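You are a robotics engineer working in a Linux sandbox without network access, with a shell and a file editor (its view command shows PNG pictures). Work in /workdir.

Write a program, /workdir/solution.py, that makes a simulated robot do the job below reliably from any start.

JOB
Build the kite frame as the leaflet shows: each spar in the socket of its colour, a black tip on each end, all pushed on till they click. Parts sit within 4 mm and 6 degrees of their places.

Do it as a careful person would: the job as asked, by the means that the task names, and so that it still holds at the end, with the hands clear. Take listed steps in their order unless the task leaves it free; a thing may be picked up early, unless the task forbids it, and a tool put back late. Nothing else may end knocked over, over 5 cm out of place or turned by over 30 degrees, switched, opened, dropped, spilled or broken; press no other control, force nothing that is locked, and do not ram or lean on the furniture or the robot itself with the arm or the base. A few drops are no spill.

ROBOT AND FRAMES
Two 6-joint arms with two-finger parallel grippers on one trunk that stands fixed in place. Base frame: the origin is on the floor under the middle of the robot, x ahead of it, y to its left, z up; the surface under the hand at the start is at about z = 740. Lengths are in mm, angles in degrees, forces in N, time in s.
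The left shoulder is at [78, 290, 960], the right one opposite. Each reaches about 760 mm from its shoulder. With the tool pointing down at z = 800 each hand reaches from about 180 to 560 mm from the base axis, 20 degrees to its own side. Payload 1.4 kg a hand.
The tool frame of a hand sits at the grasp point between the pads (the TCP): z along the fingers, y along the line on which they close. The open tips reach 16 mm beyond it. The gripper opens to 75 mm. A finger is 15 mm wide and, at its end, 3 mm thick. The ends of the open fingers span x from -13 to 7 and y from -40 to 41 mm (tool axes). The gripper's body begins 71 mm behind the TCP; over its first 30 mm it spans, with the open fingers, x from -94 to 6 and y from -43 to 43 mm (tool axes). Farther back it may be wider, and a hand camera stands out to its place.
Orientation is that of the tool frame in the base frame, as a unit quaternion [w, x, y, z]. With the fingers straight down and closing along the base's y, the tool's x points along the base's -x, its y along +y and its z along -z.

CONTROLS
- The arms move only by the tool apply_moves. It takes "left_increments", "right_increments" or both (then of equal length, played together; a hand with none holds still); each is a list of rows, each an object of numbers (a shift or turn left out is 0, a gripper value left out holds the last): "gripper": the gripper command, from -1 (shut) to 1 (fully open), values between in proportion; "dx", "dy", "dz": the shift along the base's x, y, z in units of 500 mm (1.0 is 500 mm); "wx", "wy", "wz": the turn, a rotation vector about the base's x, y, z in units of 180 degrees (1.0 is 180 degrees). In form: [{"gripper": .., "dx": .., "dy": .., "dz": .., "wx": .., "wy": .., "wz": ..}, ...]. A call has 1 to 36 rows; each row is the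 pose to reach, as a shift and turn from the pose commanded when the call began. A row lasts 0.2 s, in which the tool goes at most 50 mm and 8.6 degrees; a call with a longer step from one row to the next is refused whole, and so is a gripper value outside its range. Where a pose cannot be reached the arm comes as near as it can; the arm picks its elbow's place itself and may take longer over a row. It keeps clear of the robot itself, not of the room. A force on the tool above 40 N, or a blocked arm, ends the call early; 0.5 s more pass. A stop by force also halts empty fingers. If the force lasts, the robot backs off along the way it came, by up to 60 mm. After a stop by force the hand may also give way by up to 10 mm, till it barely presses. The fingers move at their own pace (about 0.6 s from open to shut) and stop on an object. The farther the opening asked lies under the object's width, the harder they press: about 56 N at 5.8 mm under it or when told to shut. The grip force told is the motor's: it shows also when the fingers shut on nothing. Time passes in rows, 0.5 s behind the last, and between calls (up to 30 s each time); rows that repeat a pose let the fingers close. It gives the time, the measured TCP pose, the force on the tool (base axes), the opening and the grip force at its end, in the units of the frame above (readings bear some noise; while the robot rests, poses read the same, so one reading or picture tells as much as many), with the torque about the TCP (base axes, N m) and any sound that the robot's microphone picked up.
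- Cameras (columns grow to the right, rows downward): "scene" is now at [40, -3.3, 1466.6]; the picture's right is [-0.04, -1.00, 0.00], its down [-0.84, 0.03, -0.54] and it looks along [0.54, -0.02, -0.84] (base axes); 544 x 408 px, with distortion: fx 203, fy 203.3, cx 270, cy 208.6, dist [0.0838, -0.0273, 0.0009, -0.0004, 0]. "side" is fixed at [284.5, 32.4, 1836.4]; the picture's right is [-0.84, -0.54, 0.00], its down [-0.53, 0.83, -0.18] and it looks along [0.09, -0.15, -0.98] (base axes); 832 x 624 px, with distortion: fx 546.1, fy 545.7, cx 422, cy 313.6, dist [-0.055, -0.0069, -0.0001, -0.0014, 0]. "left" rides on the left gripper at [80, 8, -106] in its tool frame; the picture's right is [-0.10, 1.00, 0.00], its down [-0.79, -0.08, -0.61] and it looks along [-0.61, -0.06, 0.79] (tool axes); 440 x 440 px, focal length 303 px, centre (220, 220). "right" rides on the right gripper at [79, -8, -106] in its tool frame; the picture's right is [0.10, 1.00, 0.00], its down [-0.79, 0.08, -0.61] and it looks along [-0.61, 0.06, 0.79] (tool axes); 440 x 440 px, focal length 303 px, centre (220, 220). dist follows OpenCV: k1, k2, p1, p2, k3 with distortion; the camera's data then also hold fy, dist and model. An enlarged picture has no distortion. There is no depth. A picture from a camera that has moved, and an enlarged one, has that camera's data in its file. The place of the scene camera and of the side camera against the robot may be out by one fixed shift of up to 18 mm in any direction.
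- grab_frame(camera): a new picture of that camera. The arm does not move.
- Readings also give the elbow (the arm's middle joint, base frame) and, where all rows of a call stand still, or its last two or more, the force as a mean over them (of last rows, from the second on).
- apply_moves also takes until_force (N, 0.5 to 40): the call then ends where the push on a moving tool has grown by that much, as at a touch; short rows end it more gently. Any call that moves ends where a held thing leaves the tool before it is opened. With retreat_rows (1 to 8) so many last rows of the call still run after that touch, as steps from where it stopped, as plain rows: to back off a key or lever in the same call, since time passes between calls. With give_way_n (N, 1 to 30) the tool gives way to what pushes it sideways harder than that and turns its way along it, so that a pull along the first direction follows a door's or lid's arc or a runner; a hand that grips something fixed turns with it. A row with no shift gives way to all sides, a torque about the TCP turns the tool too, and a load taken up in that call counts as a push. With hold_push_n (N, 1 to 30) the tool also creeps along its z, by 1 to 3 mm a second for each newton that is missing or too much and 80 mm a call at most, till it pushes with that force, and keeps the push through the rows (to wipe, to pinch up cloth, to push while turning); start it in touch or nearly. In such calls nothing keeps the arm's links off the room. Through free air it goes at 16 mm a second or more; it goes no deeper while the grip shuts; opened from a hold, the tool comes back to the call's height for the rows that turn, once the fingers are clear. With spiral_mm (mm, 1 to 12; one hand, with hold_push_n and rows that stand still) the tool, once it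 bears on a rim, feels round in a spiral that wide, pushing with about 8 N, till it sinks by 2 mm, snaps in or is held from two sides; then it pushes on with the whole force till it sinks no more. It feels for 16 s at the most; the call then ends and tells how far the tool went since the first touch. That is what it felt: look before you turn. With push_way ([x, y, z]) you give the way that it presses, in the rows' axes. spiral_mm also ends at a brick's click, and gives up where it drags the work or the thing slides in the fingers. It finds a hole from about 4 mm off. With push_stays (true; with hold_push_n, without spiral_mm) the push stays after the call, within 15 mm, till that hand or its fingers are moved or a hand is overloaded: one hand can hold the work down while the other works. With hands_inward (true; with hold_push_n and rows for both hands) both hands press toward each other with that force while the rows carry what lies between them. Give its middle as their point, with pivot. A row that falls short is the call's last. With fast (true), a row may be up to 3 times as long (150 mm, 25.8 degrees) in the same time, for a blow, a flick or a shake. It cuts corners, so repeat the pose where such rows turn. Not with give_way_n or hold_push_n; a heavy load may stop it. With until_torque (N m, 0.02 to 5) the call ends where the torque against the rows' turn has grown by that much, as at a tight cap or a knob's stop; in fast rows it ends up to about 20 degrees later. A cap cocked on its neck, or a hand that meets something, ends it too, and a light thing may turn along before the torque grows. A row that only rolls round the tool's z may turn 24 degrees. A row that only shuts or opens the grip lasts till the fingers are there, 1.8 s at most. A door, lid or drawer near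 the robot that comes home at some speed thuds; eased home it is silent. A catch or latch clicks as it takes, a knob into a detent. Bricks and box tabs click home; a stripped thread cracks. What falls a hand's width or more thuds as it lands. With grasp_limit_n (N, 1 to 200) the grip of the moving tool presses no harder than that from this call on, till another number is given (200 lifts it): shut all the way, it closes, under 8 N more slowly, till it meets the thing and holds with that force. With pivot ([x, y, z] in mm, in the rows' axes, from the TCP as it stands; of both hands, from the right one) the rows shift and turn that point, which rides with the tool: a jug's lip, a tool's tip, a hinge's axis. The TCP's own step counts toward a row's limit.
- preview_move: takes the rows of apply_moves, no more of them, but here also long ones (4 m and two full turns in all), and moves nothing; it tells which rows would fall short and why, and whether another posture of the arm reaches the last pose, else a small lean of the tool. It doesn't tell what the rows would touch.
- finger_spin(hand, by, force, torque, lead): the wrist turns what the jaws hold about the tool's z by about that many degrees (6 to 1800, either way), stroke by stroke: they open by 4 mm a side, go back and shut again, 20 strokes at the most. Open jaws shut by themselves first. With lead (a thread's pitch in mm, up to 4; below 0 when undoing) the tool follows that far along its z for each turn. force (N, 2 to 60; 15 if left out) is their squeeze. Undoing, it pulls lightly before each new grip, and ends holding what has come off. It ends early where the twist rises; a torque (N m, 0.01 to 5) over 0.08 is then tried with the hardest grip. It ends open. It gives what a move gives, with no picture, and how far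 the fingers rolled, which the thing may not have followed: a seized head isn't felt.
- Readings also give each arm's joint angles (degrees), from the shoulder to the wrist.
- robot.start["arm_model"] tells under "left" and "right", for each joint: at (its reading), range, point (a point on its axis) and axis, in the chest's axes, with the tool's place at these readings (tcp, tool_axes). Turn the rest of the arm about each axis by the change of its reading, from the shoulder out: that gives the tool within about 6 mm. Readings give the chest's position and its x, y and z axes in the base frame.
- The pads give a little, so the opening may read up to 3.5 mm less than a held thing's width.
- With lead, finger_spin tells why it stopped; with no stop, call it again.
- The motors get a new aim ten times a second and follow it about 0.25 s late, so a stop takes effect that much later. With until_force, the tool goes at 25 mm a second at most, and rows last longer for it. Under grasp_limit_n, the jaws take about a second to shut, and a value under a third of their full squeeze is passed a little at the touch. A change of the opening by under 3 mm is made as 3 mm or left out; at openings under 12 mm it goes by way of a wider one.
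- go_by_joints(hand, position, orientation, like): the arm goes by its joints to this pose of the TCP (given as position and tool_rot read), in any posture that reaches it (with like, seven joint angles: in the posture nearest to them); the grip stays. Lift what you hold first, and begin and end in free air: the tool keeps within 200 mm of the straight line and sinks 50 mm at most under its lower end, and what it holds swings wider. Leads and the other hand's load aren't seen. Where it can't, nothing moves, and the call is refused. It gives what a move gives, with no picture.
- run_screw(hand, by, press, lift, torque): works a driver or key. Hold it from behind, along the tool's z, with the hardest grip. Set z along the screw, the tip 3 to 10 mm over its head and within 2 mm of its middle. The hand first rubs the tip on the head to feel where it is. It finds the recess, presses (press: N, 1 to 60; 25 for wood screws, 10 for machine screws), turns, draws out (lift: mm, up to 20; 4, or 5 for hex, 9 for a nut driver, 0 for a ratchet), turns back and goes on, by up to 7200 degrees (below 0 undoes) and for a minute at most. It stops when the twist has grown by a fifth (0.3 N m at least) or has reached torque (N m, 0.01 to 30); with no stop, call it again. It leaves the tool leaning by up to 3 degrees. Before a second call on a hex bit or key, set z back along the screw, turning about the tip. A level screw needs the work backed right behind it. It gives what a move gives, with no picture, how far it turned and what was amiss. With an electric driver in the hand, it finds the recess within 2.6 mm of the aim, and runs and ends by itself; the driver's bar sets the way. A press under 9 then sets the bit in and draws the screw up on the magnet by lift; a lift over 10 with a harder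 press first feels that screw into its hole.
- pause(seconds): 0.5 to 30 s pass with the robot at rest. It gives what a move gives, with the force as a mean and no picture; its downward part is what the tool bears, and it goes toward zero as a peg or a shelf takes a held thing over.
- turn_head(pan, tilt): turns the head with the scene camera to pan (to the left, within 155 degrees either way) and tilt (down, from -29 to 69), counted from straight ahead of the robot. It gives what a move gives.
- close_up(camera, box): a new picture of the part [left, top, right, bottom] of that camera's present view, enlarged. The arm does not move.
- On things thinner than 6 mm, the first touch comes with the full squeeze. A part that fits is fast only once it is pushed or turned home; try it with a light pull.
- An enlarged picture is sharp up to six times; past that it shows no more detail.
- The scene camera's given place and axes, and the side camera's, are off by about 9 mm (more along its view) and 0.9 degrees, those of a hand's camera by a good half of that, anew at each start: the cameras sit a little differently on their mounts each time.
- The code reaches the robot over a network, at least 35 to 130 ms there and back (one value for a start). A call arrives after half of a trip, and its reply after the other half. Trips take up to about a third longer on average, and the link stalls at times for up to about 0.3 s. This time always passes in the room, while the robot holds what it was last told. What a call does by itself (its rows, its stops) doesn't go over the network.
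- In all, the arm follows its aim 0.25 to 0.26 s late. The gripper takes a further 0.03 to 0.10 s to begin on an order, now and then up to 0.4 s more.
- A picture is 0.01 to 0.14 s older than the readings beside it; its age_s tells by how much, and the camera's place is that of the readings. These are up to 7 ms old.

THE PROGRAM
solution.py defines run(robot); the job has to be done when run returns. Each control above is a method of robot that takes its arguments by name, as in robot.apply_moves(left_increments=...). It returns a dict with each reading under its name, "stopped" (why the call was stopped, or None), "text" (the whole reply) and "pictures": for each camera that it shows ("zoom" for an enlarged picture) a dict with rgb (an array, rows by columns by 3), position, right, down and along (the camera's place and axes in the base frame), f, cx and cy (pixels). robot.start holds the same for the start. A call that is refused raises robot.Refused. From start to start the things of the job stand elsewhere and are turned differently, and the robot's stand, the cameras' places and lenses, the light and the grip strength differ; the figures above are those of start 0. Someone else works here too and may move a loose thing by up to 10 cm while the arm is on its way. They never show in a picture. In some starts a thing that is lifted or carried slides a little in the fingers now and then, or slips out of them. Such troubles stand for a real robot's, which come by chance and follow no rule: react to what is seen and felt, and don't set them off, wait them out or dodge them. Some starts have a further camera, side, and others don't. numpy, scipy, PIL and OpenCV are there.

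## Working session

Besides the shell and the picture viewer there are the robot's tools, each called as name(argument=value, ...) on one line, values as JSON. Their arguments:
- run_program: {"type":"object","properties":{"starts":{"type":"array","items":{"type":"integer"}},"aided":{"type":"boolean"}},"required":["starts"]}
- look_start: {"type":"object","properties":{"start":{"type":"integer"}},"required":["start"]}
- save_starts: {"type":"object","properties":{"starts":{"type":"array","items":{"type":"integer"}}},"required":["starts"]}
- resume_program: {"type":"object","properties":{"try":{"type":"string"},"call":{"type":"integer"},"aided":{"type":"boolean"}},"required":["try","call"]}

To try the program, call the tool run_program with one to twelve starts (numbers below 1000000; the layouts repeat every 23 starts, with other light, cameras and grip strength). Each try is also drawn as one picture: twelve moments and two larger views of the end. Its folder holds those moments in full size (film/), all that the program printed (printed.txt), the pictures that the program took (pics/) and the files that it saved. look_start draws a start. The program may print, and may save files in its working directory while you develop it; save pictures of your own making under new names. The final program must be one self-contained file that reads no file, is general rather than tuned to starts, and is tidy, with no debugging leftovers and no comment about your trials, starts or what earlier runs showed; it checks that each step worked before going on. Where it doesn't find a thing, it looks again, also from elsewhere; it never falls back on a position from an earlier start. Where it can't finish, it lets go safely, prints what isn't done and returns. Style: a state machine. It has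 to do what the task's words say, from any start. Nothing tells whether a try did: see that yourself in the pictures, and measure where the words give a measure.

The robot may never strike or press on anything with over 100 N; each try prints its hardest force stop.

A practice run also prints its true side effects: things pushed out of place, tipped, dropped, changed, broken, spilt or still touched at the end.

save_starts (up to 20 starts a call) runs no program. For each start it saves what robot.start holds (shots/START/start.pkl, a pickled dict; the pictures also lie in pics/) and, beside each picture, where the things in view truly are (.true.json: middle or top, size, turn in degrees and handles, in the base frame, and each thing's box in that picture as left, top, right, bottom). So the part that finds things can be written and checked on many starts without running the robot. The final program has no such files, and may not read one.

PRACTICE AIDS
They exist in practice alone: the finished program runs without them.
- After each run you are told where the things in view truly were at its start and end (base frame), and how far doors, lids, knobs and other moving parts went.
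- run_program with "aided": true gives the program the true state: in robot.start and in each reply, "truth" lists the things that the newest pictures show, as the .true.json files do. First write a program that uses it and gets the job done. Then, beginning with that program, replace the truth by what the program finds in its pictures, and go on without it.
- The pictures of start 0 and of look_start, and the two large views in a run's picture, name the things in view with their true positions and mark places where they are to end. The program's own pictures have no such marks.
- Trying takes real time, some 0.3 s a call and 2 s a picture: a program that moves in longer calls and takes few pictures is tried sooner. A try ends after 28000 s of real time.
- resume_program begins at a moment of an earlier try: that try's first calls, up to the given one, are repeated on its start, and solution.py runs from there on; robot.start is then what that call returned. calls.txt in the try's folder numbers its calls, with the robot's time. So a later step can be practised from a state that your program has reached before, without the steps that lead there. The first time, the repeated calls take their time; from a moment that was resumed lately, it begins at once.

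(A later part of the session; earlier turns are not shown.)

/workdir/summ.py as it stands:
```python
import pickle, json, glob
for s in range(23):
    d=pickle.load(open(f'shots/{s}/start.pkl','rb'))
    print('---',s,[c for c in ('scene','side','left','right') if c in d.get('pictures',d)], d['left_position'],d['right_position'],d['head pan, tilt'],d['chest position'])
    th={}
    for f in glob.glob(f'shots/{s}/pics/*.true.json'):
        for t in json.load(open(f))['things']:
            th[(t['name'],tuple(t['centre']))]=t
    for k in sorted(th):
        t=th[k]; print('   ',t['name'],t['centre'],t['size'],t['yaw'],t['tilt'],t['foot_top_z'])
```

View /workdir/shots/0/pics/000_side.png

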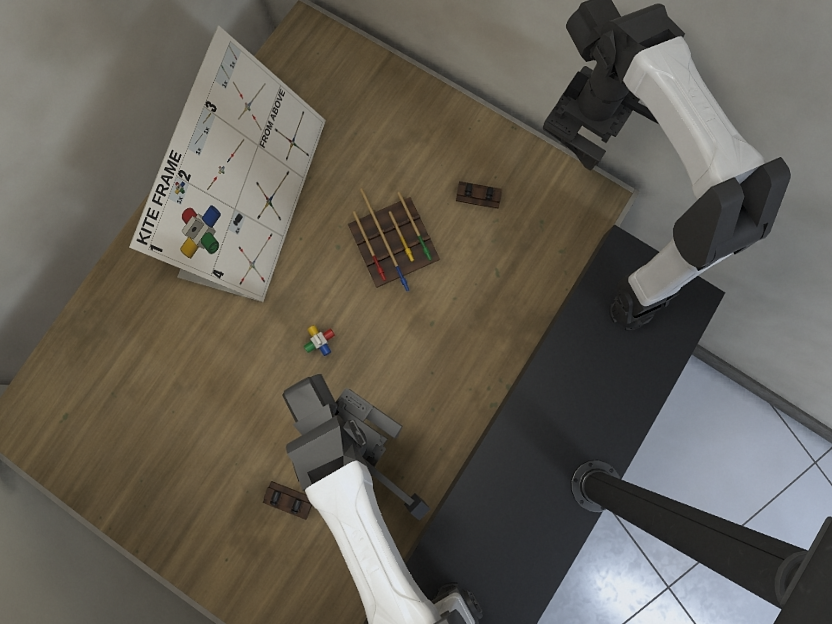

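```bash
cd /workdir; sed -i "s/d\['head pan, tilt'\]/d.get('head pan, tilt')/; s/d\['chest position'\]/d.get('chest position')/" summ.py; python3 summ.py
```

```text
--- 0 ['scene', 'side', 'left', 'right'] [300.5, 144.1, 961.7] [264.2, -460.1, 1022.1] [-2.2, 57.5] [-0.1, 0.0, 959.9]
    blue spar [536.0, -194.0, 759.0] [10.0, 10.0, 241.0] -123.0 90 [753.0, 765.0]
    centre cross [531.0, 52.0, 757.0] [64.0, 64.0, 34.0] 156.0 0 [740.0, 774.0]
    green spar [499.0, -252.0, 759.0] [10.0, 10.0, 161.0] -123.0 90 [752.0, 765.0]
    red spar [554.0, -166.0, 759.0] [10.0, 10.0, 161.0] -123.0 90 [752.0, 765.0]
    spar tip [385.0, 340.0, 761.0] [14.0, 14.0, 26.0] 12.0 90 [753.0, 769.0]
    spar tip [405.0, -394.0, 761.0] [14.0, 14.0, 26.0] 22.0 90 [753.0, 769.0]
    spar tip [428.0, 350.0, 761.0] [14.0, 14.0, 26.0] 12.0 90 [753.0, 769.0]
    spar tip [445.0, -378.0, 761.0] [14.0, 14.0, 26.0] 22.0 90 [753.0, 769.0]
    tip board [406.0, 344.0, 748.0] [44.0, 92.0, 16.0] -77.0 0 [740.0, 756.0]
    tip board [425.0, -387.0, 748.0] [44.0, 92.0, 16.0] -68.0 0 [740.0, 756.0]
    yellow spar [510.0, -218.0, 759.0] [10.0, 10.0, 116.0] -123.0 90 [753.0, 765.0]
--- 1 ['scene', 'side', 'left', 'right'] [323.1, 227.5, 1012.5] [322.3, -88.6, 961.7] None [-0.1, 0.1, 959.9]
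    blue spar [433.0, -178.0, 759.0] [10.0, 10.0, 241.0] -85.0 90 [753.0, 765.0]
    centre cross [412.0, 388.0, 757.0] [64.0, 64.0, 34.0] 82.0 0 [740.0, 774.0]
    green spar [438.0, -246.0, 759.0] [10.0, 10.0, 161.0] -85.0 90 [752.0, 765.0]
    red spar [430.0, -144.0, 759.0] [10.0, 10.0, 161.0] -85.0 90 [752.0, 765.0]
    spar rest [425.0, -195.0, 750.0] [144.0, 150.0, 20.0] -85.0 0 [740.0, 760.0]
    spar tip [387.0, -389.0, 761.0] [14.0, 14.0, 26.0] 34.0 90 [753.0, 769.0]
    spar tip [424.0, -365.0, 761.0] [14.0, 14.0, 26.0] 34.0 90 [753.0, 769.0]
    spar tip [550.0, 265.0, 761.0] [14.0, 14.0, 26.0] -28.0 90 [753.0, 769.0]
    spar tip [589.0, 244.0, 761.0] [14.0, 14.0, 26.0] -28.0 90 [753.0, 769.0]
    tip board [405.0, -378.0, 748.0] [44.0, 92.0, 16.0] -56.0 0 [740.0, 756.0]
    tip board [568.0, 254.0, 748.0] [44.0, 92.0, 16.0] -118.0 0 [740.0, 756.0]
    yellow spar [426.0, -213.0, 759.0] [10.0, 10.0, 116.0] -85.0 90 [753.0, 765.0]
--- 2 ['scene', 'side', 'left', 'right'] [267.4, 457.6, 959.9] [259.0, -468.7, 959.9] None [0.1, 0.0, 959.9]
    blue spar [520.0, -239.0, 759.0] [10.0, 10.0, 241.0] -74.0 90 [753.0, 765.0]
    centre cross [511.0, 92.0, 757.0] [64.0, 64.0, 34.0] 126.0 0 [740.0, 774.0]
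    green spar [539.0, -305.0, 759.0] [10.0, 10.0, 161.0] -74.0 90 [752.0, 765.0]
    red spar [510.0, -207.0, 759.0] [10.0, 10.0, 161.0] -74.0 90 [752.0, 765.0]
    spar rest [516.0, -258.0, 750.0] [144.0, 150.0, 20.0] -74.0 0 [740.0, 760.0]
    spar tip [470.0, -409.0, 761.0] [14.0, 14.0, 26.0] -28.0 90 [753.0, 769.0]
    spar tip [509.0, -429.0, 761.0] [14.0, 14.0, 26.0] -28.0 90 [753.0, 769.0]
    spar tip [583.0, 273.0, 761.0] [14.0, 14.0, 26.0] 27.0 90 [753.0, 769.0]
    spar tip [622.0, 293.0, 761.0] [14.0, 14.0, 26.0] 27.0 90 [753.0, 769.0]
    tip board [489.0, -419.0, 748.0] [44.0, 92.0, 16.0] -118.0 0 [740.0, 756.0]
    tip board [602.0, 282.0, 748.0] [44.0, 92.0, 16.0] -63.0 0 [740.0, 756.0]
    yellow spar [521.0, -275.0, 759.0] [10.0, 10.0, 116.0] -74.0 90 [753.0, 765.0]
--- 3 ['scene', 'side', 'left', 'right'] [319.9, 229.0, 960.9] [289.9, -415.0, 958.8] None [-0.0, -0.1, 960.0]
    blue spar [624.0, -154.0, 759.0] [10.0, 10.0, 241.0] -67.0 90 [753.0, 765.0]
    centre cross [472.0, 199.0, 757.0] [64.0, 64.0, 34.0] 151.0 0 [740.0, 774.0]
    green spar [650.0, -217.0, 759.0] [10.0, 10.0, 161.0] -67.0 90 [752.0, 765.0]
    red spar [611.0, -123.0, 759.0] [10.0, 10.0, 161.0] -67.0 90 [752.0, 765.0]
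    spar tip [435.0, -254.0, 761.0] [14.0, 14.0, 26.0] -15.0 90 [753.0, 769.0]
    spar tip [478.0, -265.0, 761.0] [14.0, 14.0, 26.0] -15.0 90 [753.0, 769.0]
    spar tip [682.0, 425.0, 761.0] [14.0, 14.0, 26.0] -38.0 90 [753.0, 769.0]
    spar tip [716.0, 398.0, 761.0] [14.0, 14.0, 26.0] -38.0 90 [753.0, 769.0]
    tip board [455.0, -260.0, 748.0] [44.0, 92.0, 16.0] -105.0 0 [740.0, 756.0]
    yellow spar [629.0, -189.0, 759.0] [10.0, 10.0, 116.0] -67.0 90 [753.0, 765.0]
--- 4 ['scene', 'side', 'left', 'right'] [372.1, 200.4, 961.6] [322.5, -81.9, 961.7] None [-0.1, 0.1, 960.1]
    blue spar [471.0, -11.0, 759.0] [10.0, 10.0, 241.0] -77.0 90 [753.0, 765.0]
    centre cross [560.0, 129.0, 757.0] [64.0, 64.0, 34.0] -8.0 0 [740.0, 774.0]
    green spar [486.0, -77.0, 759.0] [10.0, 10.0, 161.0] -77.0 90 [752.0, 765.0]
    red spar [463.0, 22.0, 759.0] [10.0, 10.0, 161.0] -77.0 90 [752.0, 765.0]
    spar rest [466.0, -29.0, 750.0] [144.0, 150.0, 20.0] -77.0 0 [740.0, 760.0]
    spar tip [546.0, 377.0, 761.0] [14.0, 14.0, 26.0] 26.0 90 [753.0, 769.0]
    spar tip [585.0, 397.0, 761.0] [14.0, 14.0, 26.0] 26.0 90 [753.0, 769.0]
    spar tip [598.0, -257.0, 761.0] [14.0, 14.0, 26.0] 28.0 90 [753.0, 769.0]
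    spar tip [636.0, -236.0, 761.0] [14.0, 14.0, 26.0] 28.0 90 [753.0, 769.0]
    tip board [565.0, 386.0, 748.0] [44.0, 92.0, 16.0] -63.0 0 [740.0, 756.0]
    tip board [617.0, -248.0, 748.0] [44.0, 92.0, 16.0] -62.0 0 [740.0, 756.0]
    yellow spar [470.0, -46.0, 759.0] [10.0, 10.0, 116.0] -77.0 90 [753.0, 765.0]
--- 5 ['scene', 'side', 'left', 'right'] [318.8, 95.2, 962.2] [260.5, -466.1, 980.8] None [0.0, 0.1, 959.9]
    blue spar [471.0, -162.0, 759.0] [10.0, 10.0, 241.0] -68.0 90 [753.0, 765.0]
    centre cross [423.0, 20.0, 757.0] [64.0, 64.0, 34.0] -149.0 0 [740.0, 774.0]
    green spar [497.0, -225.0, 759.0] [10.0, 10.0, 161.0] -68.0 90 [752.0, 765.0]
    red spar [458.0, -131.0, 759.0] [10.0, 10.0, 161.0] -68.0 90 [752.0, 765.0]
    spar rest [468.0, -181.0, 750.0] [144.0, 150.0, 20.0] -68.0 0 [740.0, 760.0]
    spar tip [440.0, 366.0, 761.0] [14.0, 14.0, 26.0] -31.0 90 [753.0, 769.0]
    spar tip [446.0, -396.0, 761.0] [14.0, 14.0, 26.0] 3.0 90 [753.0, 769.0]
    spar tip [477.0, 343.0, 761.0] [14.0, 14.0, 26.0] -31.0 90 [753.0, 769.0]
    spar tip [490.0, -393.0, 761.0] [14.0, 14.0, 26.0] 3.0 90 [753.0, 769.0]
    tip board [457.0, 354.0, 748.0] [44.0, 92.0, 16.0] -121.0 0 [740.0, 756.0]
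    tip board [468.0, -396.0, 748.0] [44.0, 92.0, 16.0] -87.0 0 [740.0, 756.0]
    yellow spar [475.0, -197.0, 759.0] [10.0, 10.0, 116.0] -68.0 90 [753.0, 765.0]
--- 6 ['scene', 'side', 'left', 'right'] [321.3, 83.8, 961.9] [233.8, -491.5, 1005.6] None [0.0, 0.0, 960.1]
    blue spar [465.0, -253.0, 759.0] [10.0, 10.0, 241.0] -92.0 90 [753.0, 765.0]
    centre cross [476.0, -104.0, 757.0] [64.0, 64.0, 34.0] -157.0 0 [740.0, 774.0]
    green spar [463.0, -321.0, 759.0] [10.0, 10.0, 161.0] -92.0 90 [752.0, 765.0]
    red spar [466.0, -219.0, 759.0] [10.0, 10.0, 161.0] -92.0 90 [752.0, 765.0]
    spar rest [455.0, -269.0, 750.0] [144.0, 150.0, 20.0] -92.0 0 [740.0, 760.0]
    spar tip [524.0, -421.0, 761.0] [14.0, 14.0, 26.0] -34.0 90 [753.0, 769.0]
    spar tip [560.0, -446.0, 761.0] [14.0, 14.0, 26.0] -34.0 90 [753.0, 769.0]
    spar tip [620.0, 283.0, 761.0] [14.0, 14.0, 26.0] -33.0 90 [753.0, 769.0]
    spar tip [657.0, 260.0, 761.0] [14.0, 14.0, 26.0] -33.0 90 [753.0, 769.0]
    tip board [540.0, -434.0, 748.0] [44.0, 92.0, 16.0] -124.0 0 [740.0, 756.0]
    tip board [637.0, 271.0, 748.0] [44.0, 92.0, 16.0] -123.0 0 [740.0, 756.0]
    yellow spar [455.0, -287.0, 759.0] [10.0, 10.0, 116.0] -92.0 90 [753.0, 765.0]
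--- 7 ['scene', 'side', 'left', 'right'] [290.2, 163.9, 986.4] [286.5, -423.4, 959.8] None [-0.1, -0.2, 960.0]
    blue spar [627.0, -253.0, 759.0] [10.0, 10.0, 241.0] -103.0 90 [753.0, 765.0]
    centre cross [514.0, 402.0, 757.0] [64.0, 64.0, 34.0] 2.0 0 [740.0, 774.0]
    green spar [612.0, -319.0, 759.0] [10.0, 10.0, 161.0] -103.0 90 [752.0, 765.0]
    red spar [635.0, -220.0, 759.0] [10.0, 10.0, 161.0] -103.0 90 [752.0, 765.0]
    spar rest [615.0, -267.0, 750.0] [144.0, 150.0, 20.0] -103.0 0 [740.0, 760.0]
    spar tip [450.0, 275.0, 761.0] [14.0, 14.0, 26.0] -16.0 90 [753.0, 769.0]
    spar tip [472.0, -426.0, 761.0] [14.0, 14.0, 26.0] 34.0 90 [753.0, 769.0]
    spar tip [493.0, 263.0, 761.0] [14.0, 14.0, 26.0] -16.0 90 [753.0, 769.0]
    spar tip [508.0, -401.0, 761.0] [14.0, 14.0, 26.0] 34.0 90 [753.0, 769.0]
    tip board [470.0, 268.0, 748.0] [44.0, 92.0, 16.0] -105.0 0 [740.0, 756.0]
    tip board [490.0, -415.0, 748.0] [44.0, 92.0, 16.0] -55.0 0 [740.0, 756.0]
    yellow spar [611.0, -284.0, 759.0] [10.0, 10.0, 116.0] -103.0 90 [753.0, 765.0]
--- 8 ['scene', 'side', 'left', 'right'] [301.1, 305.2, 960.6] [308.3, -372.7, 959.1] None [-0.0, 0.1, 960.1]
    blue spar [495.0, 1.0, 759.0] [10.0, 10.0, 241.0] -59.0 90 [753.0, 765.0]
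    centre cross [464.0, 402.0, 757.0] [64.0, 64.0, 34.0] -155.0 0 [740.0, 774.0]
    green spar [530.0, -57.0, 759.0] [10.0, 10.0, 161.0] -59.0 90 [752.0, 765.0]
    red spar [478.0, 30.0, 759.0] [10.0, 10.0, 161.0] -59.0 90 [752.0, 765.0]
    spar rest [496.0, -18.0, 750.0] [144.0, 150.0, 20.0] -59.0 0 [740.0, 760.0]
    spar tip [374.0, -262.0, 761.0] [14.0, 14.0, 26.0] -2.0 90 [753.0, 769.0]
    spar tip [418.0, -264.0, 761.0] [14.0, 14.0, 26.0] -2.0 90 [753.0, 769.0]
    spar tip [570.0, 460.0, 761.0] [14.0, 14.0, 26.0] 0.0 90 [753.0, 769.0]
    spar tip [614.0, 460.0, 761.0] [14.0, 14.0, 26.0] 0.0 90 [753.0, 769.0]
    tip board [395.0, -264.0, 748.0] [44.0, 92.0, 16.0] -92.0 0 [740.0, 756.0]
    tip board [591.0, 459.0, 748.0] [44.0, 92.0, 16.0] -89.0 0 [740.0, 756.0]
    yellow spar [505.0, -33.0, 759.0] [10.0, 10.0, 116.0] -59.0 90 [753.0, 765.0]
--- 9 ['scene', 'side', 'left', 'right'] [245.5, 483.2, 981.9] [280.4, -443.4, 982.6] None [-0.1, -0.2, 960.0]
    blue spar [606.0, -228.0, 759.0] [10.0, 10.0, 241.0] -91.0 90 [753.0, 765.0]
    centre cross [519.0, 279.0, 757.0] [64.0, 64.0, 34.0] 26.0 0 [740.0, 774.0]
    green spar [605.0, -296.0, 759.0] [10.0, 10.0, 161.0] -91.0 90 [752.0, 765.0]
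    red spar [607.0, -194.0, 759.0] [10.0, 10.0, 161.0] -91.0 90 [752.0, 765.0]
    spar rest [597.0, -244.0, 750.0] [144.0, 150.0, 20.0] -91.0 0 [740.0, 760.0]
    spar tip [603.0, -387.0, 761.0] [14.0, 14.0, 26.0] 32.0 90 [753.0, 769.0]
    spar tip [627.0, 279.0, 761.0] [14.0, 14.0, 26.0] -4.0 90 [753.0, 769.0]
    spar tip [640.0, -363.0, 761.0] [14.0, 14.0, 26.0] 32.0 90 [753.0, 769.0]
    spar tip [671.0, 277.0, 761.0] [14.0, 14.0, 26.0] -4.0 90 [753.0, 769.0]
    tip board [621.0, -376.0, 748.0] [44.0, 92.0, 16.0] -58.0 0 [740.0, 756.0]
    yellow spar [597.0, -261.0, 759.0] [10.0, 10.0, 116.0] -91.0 90 [753.0, 765.0]
--- 10 ['scene', 'side', 'left', 'right'] [259.5, 466.5, 959.0] [266.3, -459.9, 960.3] None [-0.0, 0.0, 959.9]
    blue spar [569.0, -238.0, 759.0] [10.0, 10.0, 241.0] -80.0 90 [753.0, 765.0]
    centre cross [575.0, 227.0, 757.0] [64.0, 64.0, 34.0] 154.0 0 [740.0, 774.0]
    green spar [580.0, -305.0, 759.0] [10.0, 10.0, 161.0] -80.0 90 [752.0, 765.0]
    red spar [563.0, -204.0, 759.0] [10.0, 10.0, 161.0] -80.0 90 [752.0, 765.0]
    spar rest [562.0, -256.0, 750.0] [144.0, 150.0, 20.0] -80.0 0 [740.0, 760.0]
    spar tip [446.0, 203.0, 761.0] [14.0, 14.0, 26.0] 8.0 90 [753.0, 769.0]
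    spar tip [482.0, -410.0, 761.0] [14.0, 14.0, 26.0] 14.0 90 [753.0, 769.0]
    spar tip [489.0, 209.0, 761.0] [14.0, 14.0, 26.0] 8.0 90 [753.0, 769.0]
    spar tip [525.0, -399.0, 761.0] [14.0, 14.0, 26.0] 14.0 90 [753.0, 769.0]
    tip board [467.0, 205.0, 748.0] [44.0, 92.0, 16.0] -82.0 0 [740.0, 756.0]
    tip board [503.0, -405.0, 748.0] [44.0, 92.0, 16.0] -75.0 0 [740.0, 756.0]
    yellow spar [565.0, -273.0, 759.0] [10.0, 10.0, 116.0] -80.0 90 [753.0, 765.0]
--- 11 ['scene', 'side', 'left', 'right'] [230.5, 501.2, 1019.2] [288.2, -421.5, 993.0] None [0.0, -0.1, 960.0]
    blue spar [558.0, -162.0, 759.0] [10.0, 10.0, 241.0] -94.0 90 [753.0, 765.0]
    centre cross [502.0, 298.0, 757.0] [64.0, 64.0, 34.0] 21.0 0 [740.0, 774.0]
    green spar [553.0, -230.0, 759.0] [10.0, 10.0, 161.0] -94.0 90 [752.0, 765.0]
    red spar [560.0, -128.0, 759.0] [10.0, 10.0, 161.0] -94.0 90 [752.0, 765.0]
    spar rest [548.0, -178.0, 750.0] [144.0, 150.0, 20.0] -94.0 0 [740.0, 760.0]
    spar tip [504.0, -389.0, 761.0] [14.0, 14.0, 26.0] -32.0 90 [753.0, 769.0]
    spar tip [508.0, 403.0, 761.0] [14.0, 14.0, 26.0] -20.0 90 [753.0, 769.0]
    spar tip [542.0, -413.0, 761.0] [14.0, 14.0, 26.0] -32.0 90 [753.0, 769.0]
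    spar tip [550.0, 388.0, 761.0] [14.0, 14.0, 26.0] -20.0 90 [753.0, 769.0]
    tip board [522.0, -401.0, 748.0] [44.0, 92.0, 16.0] -122.0 0 [740.0, 756.0]
    tip board [528.0, 395.0, 748.0] [44.0, 92.0, 16.0] -110.0 0 [740.0, 756.0]
    yellow spar [547.0, -195.0, 759.0] [10.0, 10.0, 116.0] -94.0 90 [753.0, 765.0]
--- 12 ['scene', 'side', 'left', 'right'] [306.7, 130.1, 990.8] [260.0, -463.6, 1002.3] [-9.8, 57.6] [0.1, -0.0, 959.8]
    blue spar [582.0, -214.0, 759.0] [10.0, 10.0, 241.0] -62.0 90 [753.0, 765.0]
    centre cross [418.0, 244.0, 757.0] [64.0, 64.0, 34.0] 115.0 0 [740.0, 774.0]
    green spar [614.0, -274.0, 759.0] [10.0, 10.0, 161.0] -62.0 90 [752.0, 765.0]
    red spar [566.0, -184.0, 759.0] [10.0, 10.0, 161.0] -62.0 90 [752.0, 765.0]
    spar tip [472.0, -455.0, 761.0] [14.0, 14.0, 26.0] 34.0 90 [753.0, 769.0]
    spar tip [508.0, -430.0, 761.0] [14.0, 14.0, 26.0] 34.0 90 [753.0, 769.0]
    spar tip [596.0, 167.0, 761.0] [14.0, 14.0, 26.0] 30.0 90 [753.0, 769.0]
    spar tip [634.0, 189.0, 761.0] [14.0, 14.0, 26.0] 30.0 90 [753.0, 769.0]
    tip board [490.0, -444.0, 748.0] [44.0, 92.0, 16.0] -56.0 0 [740.0, 756.0]
    tip board [614.0, 177.0, 748.0] [44.0, 92.0, 16.0] -60.0 0 [740.0, 756.0]
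    yellow spar [590.0, -248.0, 759.0] [10.0, 10.0, 116.0] -62.0 90 [753.0, 765.0]
--- 13 ['scene', 'side', 'left', 'right'] [307.8, 127.5, 961.3] [263.8, -461.7, 962.5] None [-0.0, -0.1, 960.1]
    blue spar [460.0, -224.0, 759.0] [10.0, 10.0, 241.0] -96.0 90 [753.0, 765.0]
    centre cross [442.0, -51.0, 757.0] [64.0, 64.0, 34.0] -32.0 0 [740.0, 774.0]
    green spar [453.0, -291.0, 759.0] [10.0, 10.0, 161.0] -96.0 90 [752.0, 765.0]
    red spar [463.0, -190.0, 759.0] [10.0, 10.0, 161.0] -96.0 90 [752.0, 765.0]
    spar rest [449.0, -239.0, 750.0] [144.0, 150.0, 20.0] -96.0 0 [740.0, 760.0]
    spar tip [405.0, 397.0, 761.0] [14.0, 14.0, 26.0] -19.0 90 [753.0, 769.0]
    spar tip [447.0, 383.0, 761.0] [14.0, 14.0, 26.0] -19.0 90 [753.0, 769.0]
    spar tip [635.0, -332.0, 761.0] [14.0, 14.0, 26.0] -24.0 90 [753.0, 769.0]
    spar tip [675.0, -349.0, 761.0] [14.0, 14.0, 26.0] -24.0 90 [753.0, 769.0]
    tip board [424.0, 389.0, 748.0] [44.0, 92.0, 16.0] -108.0 0 [740.0, 756.0]
    yellow spar [448.0, -256.0, 759.0] [10.0, 10.0, 116.0] -96.0 90 [753.0, 765.0]
--- 14 ['scene', 'side', 'left', 'right'] [330.9, 301.3, 960.5] [301.5, -392.4, 959.5] None [-0.0, 0.1, 960.1]
    blue spar [546.0, -28.0, 759.0] [10.0, 10.0, 241.0] -112.0 90 [753.0, 765.0]
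    centre cross [467.0, 402.0, 757.0] [64.0, 64.0, 34.0] 172.0 0 [740.0, 774.0]
    green spar [520.0, -91.0, 759.0] [10.0, 10.0, 161.0] -112.0 90 [752.0, 765.0]
    red spar [558.0, 3.0, 759.0] [10.0, 10.0, 161.0] -112.0 90 [752.0, 765.0]
    spar tip [511.0, -267.0, 761.0] [14.0, 14.0, 26.0] -18.0 90 [753.0, 769.0]
    spar tip [553.0, -281.0, 761.0] [14.0, 14.0, 26.0] -18.0 90 [753.0, 769.0]
    spar tip [634.0, 410.0, 761.0] [14.0, 14.0, 26.0] -19.0 90 [753.0, 769.0]
    spar tip [676.0, 395.0, 761.0] [14.0, 14.0, 26.0] -19.0 90 [753.0, 769.0]
    tip board [531.0, -275.0, 748.0] [44.0, 92.0, 16.0] -108.0 0 [740.0, 756.0]
    tip board [654.0, 402.0, 748.0] [44.0, 92.0, 16.0] -109.0 0 [740.0, 756.0]
    yellow spar [525.0, -57.0, 759.0] [10.0, 10.0, 116.0] -112.0 90 [753.0, 765.0]
--- 15 ['scene', 'side', 'left', 'right'] [247.9, 480.7, 960.4] [276.8, -443.4, 960.3] None [-0.1, -0.1, 959.9]
    blue spar [405.0, -181.0, 759.0] [10.0, 10.0, 241.0] -86.0 90 [753.0, 765.0]
    centre cross [555.0, 190.0, 757.0] [64.0, 64.0, 34.0] 7.0 0 [740.0, 774.0]
    green spar [409.0, -249.0, 759.0] [10.0, 10.0, 161.0] -86.0 90 [752.0, 765.0]
    red spar [403.0, -147.0, 759.0] [10.0, 10.0, 161.0] -86.0 90 [752.0, 765.0]
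    spar rest [397.0, -198.0, 750.0] [144.0, 150.0, 20.0] -86.0 0 [740.0, 760.0]
    spar tip [540.0, 363.0, 761.0] [14.0, 14.0, 26.0] 8.0 90 [753.0, 769.0]
    spar tip [583.0, 369.0, 761.0] [14.0, 14.0, 26.0] 8.0 90 [753.0, 769.0]
    spar tip [596.0, -385.0, 761.0] [14.0, 14.0, 26.0] -23.0 90 [753.0, 769.0]
    spar tip [637.0, -402.0, 761.0] [14.0, 14.0, 26.0] -23.0 90 [753.0, 769.0]
    tip board [561.0, 365.0, 748.0] [44.0, 92.0, 16.0] -82.0 0 [740.0, 756.0]
    tip board [615.0, -394.0, 748.0] [44.0, 92.0, 16.0] -113.0 0 [740.0, 756.0]
    yellow spar [398.0, -215.0, 759.0] [10.0, 10.0, 116.0] -86.0 90 [753.0, 765.0]
--- 16 ['scene', 'side', 'left', 'right'] [346.0, 189.5, 961.0] [288.3, -420.4, 993.1] None [0.1, -0.0, 959.9]
    blue spar [616.0, 1.0, 759.0] [10.0, 10.0, 241.0] -113.0 90 [753.0, 765.0]
    centre cross [462.0, 163.0, 757.0] [64.0, 64.0, 34.0] 68.0 0 [740.0, 774.0]
    green spar [590.0, -61.0, 759.0] [10.0, 10.0, 161.0] -113.0 90 [752.0, 765.0]
    red spar [630.0, 32.0, 759.0] [10.0, 10.0, 161.0] -113.0 90 [752.0, 765.0]
    spar rest [602.0, -10.0, 750.0] [144.0, 150.0, 20.0] -113.0 0 [740.0, 760.0]
    spar tip [460.0, -305.0, 761.0] [14.0, 14.0, 26.0] 32.0 90 [753.0, 769.0]
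    spar tip [497.0, -282.0, 761.0] [14.0, 14.0, 26.0] 32.0 90 [753.0, 769.0]
    spar tip [634.0, 449.0, 761.0] [14.0, 14.0, 26.0] -39.0 90 [753.0, 769.0]
    spar tip [668.0, 422.0, 761.0] [14.0, 14.0, 26.0] -39.0 90 [753.0, 769.0]
    tip board [478.0, -295.0, 748.0] [44.0, 92.0, 16.0] -58.0 0 [740.0, 756.0]
    tip board [650.0, 436.0, 748.0] [44.0, 92.0, 16.0] -128.0 0 [740.0, 756.0]
    yellow spar [595.0, -27.0, 759.0] [10.0, 10.0, 116.0] -113.0 90 [753.0, 765.0]
--- 17 ['scene', 'side', 'left', 'right'] [317.9, 108.1, 961.4] [232.9, -499.8, 991.7] None [0.1, 0.0, 960.0]
    blue spar [473.0, -226.0, 759.0] [10.0, 10.0, 241.0] -81.0 90 [753.0, 765.0]
    centre cross [452.0, -98.0, 757.0] [64.0, 64.0, 34.0] -39.0 0 [740.0, 774.0]
    green spar [483.0, -293.0, 759.0] [10.0, 10.0, 161.0] -81.0 90 [752.0, 765.0]
    red spar [468.0, -192.0, 759.0] [10.0, 10.0, 161.0] -81.0 90 [752.0, 765.0]
    spar rest [467.0, -243.0, 750.0] [144.0, 150.0, 20.0] -81.0 0 [740.0, 760.0]
    spar tip [428.0, -400.0, 761.0] [14.0, 14.0, 26.0] -31.0 90 [753.0, 769.0]
    spar tip [464.0, 256.0, 761.0] [14.0, 14.0, 26.0] 14.0 90 [753.0, 769.0]
    spar tip [466.0, -422.0, 761.0] [14.0, 14.0, 26.0] -31.0 90 [753.0, 769.0]
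    spar tip [507.0, 267.0, 761.0] [14.0, 14.0, 26.0] 14.0 90 [753.0, 769.0]
    tip board [446.0, -411.0, 748.0] [44.0, 92.0, 16.0] -120.0 0 [740.0, 756.0]
    tip board [485.0, 260.0, 748.0] [44.0, 92.0, 16.0] -76.0 0 [740.0, 756.0]
    yellow spar [470.0, -261.0, 759.0] [10.0, 10.0, 116.0] -81.0 90 [753.0, 765.0]
--- 18 ['scene', 'side', 'left', 'right'] [298.1, 149.3, 1025.5] [274.9, -439.2, 956.7] None [0.1, -0.0, 959.8]
    blue spar [635.0, -202.0, 759.0] [10.0, 10.0, 241.0] -99.0 90 [753.0, 765.0]
    centre cross [552.0, 150.0, 757.0] [64.0, 64.0, 34.0] 127.0 0 [740.0, 774.0]
    green spar [624.0, -269.0, 759.0] [10.0, 10.0, 161.0] -99.0 90 [752.0, 765.0]
    red spar [641.0, -168.0, 759.0] [10.0, 10.0, 161.0] -99.0 90 [752.0, 765.0]
    spar tip [526.0, 371.0, 761.0] [14.0, 14.0, 26.0] 9.0 90 [753.0, 769.0]
    spar tip [569.0, 378.0, 761.0] [14.0, 14.0, 26.0] 9.0 90 [753.0, 769.0]
    spar tip [607.0, -354.0, 761.0] [14.0, 14.0, 26.0] 7.0 90 [753.0, 769.0]
    spar tip [651.0, -349.0, 761.0] [14.0, 14.0, 26.0] 7.0 90 [753.0, 769.0]
    tip board [547.0, 374.0, 748.0] [44.0, 92.0, 16.0] -80.0 0 [740.0, 756.0]
    tip board [628.0, -353.0, 748.0] [44.0, 92.0, 16.0] -83.0 0 [740.0, 756.0]
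    yellow spar [621.0, -234.0, 759.0] [10.0, 10.0, 116.0] -99.0 90 [753.0, 765.0]
--- 19 ['scene', 'side', 'left', 'right'] [323.0, 223.9, 960.9] [297.8, -399.9, 959.7] None [0.0, 0.0, 959.9]
    blue spar [651.0, 25.0, 759.0] [10.0, 10.0, 241.0] -57.0 90 [753.0, 765.0]
    centre cross [495.0, 170.0, 757.0] [64.0, 64.0, 34.0] 162.0 0 [740.0, 774.0]
    green spar [688.0, -32.0, 759.0] [10.0, 10.0, 161.0] -57.0 90 [752.0, 765.0]
    red spar [632.0, 54.0, 759.0] [10.0, 10.0, 161.0] -57.0 90 [752.0, 765.0]
    spar tip [485.0, -151.0, 761.0] [14.0, 14.0, 26.0] 6.0 90 [753.0, 769.0]
    spar tip [528.0, 429.0, 761.0] [14.0, 14.0, 26.0] -23.0 90 [753.0, 769.0]
    spar tip [529.0, -147.0, 761.0] [14.0, 14.0, 26.0] 6.0 90 [753.0, 769.0]
    spar tip [569.0, 412.0, 761.0] [14.0, 14.0, 26.0] -23.0 90 [753.0, 769.0]
    tip board [506.0, -150.0, 748.0] [44.0, 92.0, 16.0] -84.0 0 [740.0, 756.0]
    tip board [547.0, 420.0, 748.0] [44.0, 92.0, 16.0] -113.0 0 [740.0, 756.0]
    yellow spar [662.0, -8.0, 759.0] [10.0, 10.0, 116.0] -57.0 90 [753.0, 765.0]
--- 20 ['scene', 'side', 'left', 'right'] [332.8, 276.3, 1000.4] [296.6, -407.3, 959.5] None [-0.0, 0.1, 959.9]
    blue spar [480.0, -143.0, 759.0] [10.0, 10.0, 241.0] -97.0 90 [753.0, 765.0]
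    centre cross [515.0, 474.0, 757.0] [64.0, 64.0, 34.0] -88.0 0 [740.0, 774.0]
    green spar [472.0, -211.0, 759.0] [10.0, 10.0, 161.0] -97.0 90 [752.0, 765.0]
    red spar [485.0, -110.0, 759.0] [10.0, 10.0, 161.0] -97.0 90 [752.0, 765.0]
    spar rest [469.0, -158.0, 750.0] [144.0, 150.0, 20.0] -97.0 0 [740.0, 760.0]
    spar tip [617.0, 298.0, 761.0] [14.0, 14.0, 26.0] 10.0 90 [753.0, 769.0]
    spar tip [621.0, -328.0, 761.0] [14.0, 14.0, 26.0] 34.0 90 [753.0, 769.0]
    spar tip [658.0, -304.0, 761.0] [14.0, 14.0, 26.0] 34.0 90 [753.0, 769.0]
    spar tip [660.0, 305.0, 761.0] [14.0, 14.0, 26.0] 10.0 90 [753.0, 769.0]
    tip board [638.0, 300.0, 748.0] [44.0, 92.0, 16.0] -80.0 0 [740.0, 756.0]
    tip board [639.0, -317.0, 748.0] [44.0, 92.0, 16.0] -56.0 0 [740.0, 756.0]
    yellow spar [467.0, -176.0, 759.0] [10.0, 10.0, 116.0] -97.0 90 [753.0, 765.0]
--- 21 ['scene', 'side', 'left', 'right'] [242.1, 487.7, 996.0] [281.3, -435.6, 960.2] None [0.0, 0.1, 960.1]
    blue spar [503.0, -83.0, 759.0] [10.0, 10.0, 241.0] -57.0 90 [753.0, 765.0]
    centre cross [464.0, 189.0, 757.0] [64.0, 64.0, 34.0] -97.0 0 [740.0, 774.0]
    green spar [540.0, -140.0, 759.0] [10.0, 10.0, 161.0] -57.0 90 [752.0, 765.0]
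    red spar [484.0, -54.0, 759.0] [10.0, 10.0, 161.0] -57.0 90 [752.0, 765.0]
    spar tip [579.0, -328.0, 761.0] [14.0, 14.0, 26.0] 10.0 90 [753.0, 769.0]
    spar tip [623.0, -320.0, 761.0] [14.0, 14.0, 26.0] 10.0 90 [753.0, 769.0]
    spar tip [641.0, 338.0, 761.0] [14.0, 14.0, 26.0] 36.0 90 [753.0, 769.0]
    spar tip [677.0, 363.0, 761.0] [14.0, 14.0, 26.0] 36.0 90 [753.0, 769.0]
    tip board [600.0, -325.0, 748.0] [44.0, 92.0, 16.0] -80.0 0 [740.0, 756.0]
    yellow spar [514.0, -116.0, 759.0] [10.0, 10.0, 116.0] -57.0 90 [753.0, 765.0]
--- 22 ['scene', 'side', 'left', 'right'] [299.6, 145.3, 961.4] [266.8, -462.1, 992.9] None [0.0, -0.0, 960.2]
    blue spar [600.0, -200.0, 759.0] [10.0, 10.0, 241.0] -114.0 90 [753.0, 765.0]
    centre cross [557.0, 133.0, 757.0] [64.0, 64.0, 34.0] 84.0 0 [740.0, 774.0]
    green spar [572.0, -262.0, 759.0] [10.0, 10.0, 161.0] -114.0 90 [752.0, 765.0]
    red spar [613.0, -169.0, 759.0] [10.0, 10.0, 161.0] -114.0 90 [752.0, 765.0]
    spar tip [505.0, 346.0, 761.0] [14.0, 14.0, 26.0] -23.0 90 [753.0, 769.0]
    spar tip [545.0, 329.0, 761.0] [14.0, 14.0, 26.0] -23.0 90 [753.0, 769.0]
    spar tip [651.0, -443.0, 761.0] [14.0, 14.0, 26.0] -12.0 90 [753.0, 769.0]
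    spar tip [694.0, -452.0, 761.0] [14.0, 14.0, 26.0] -12.0 90 [753.0, 769.0]
    tip board [524.0, 337.0, 748.0] [44.0, 92.0, 16.0] -113.0 0 [740.0, 756.0]
    yellow spar [578.0, -227.0, 759.0] [10.0, 10.0, 116.0] -114.0 90 [753.0, 765.0]
```

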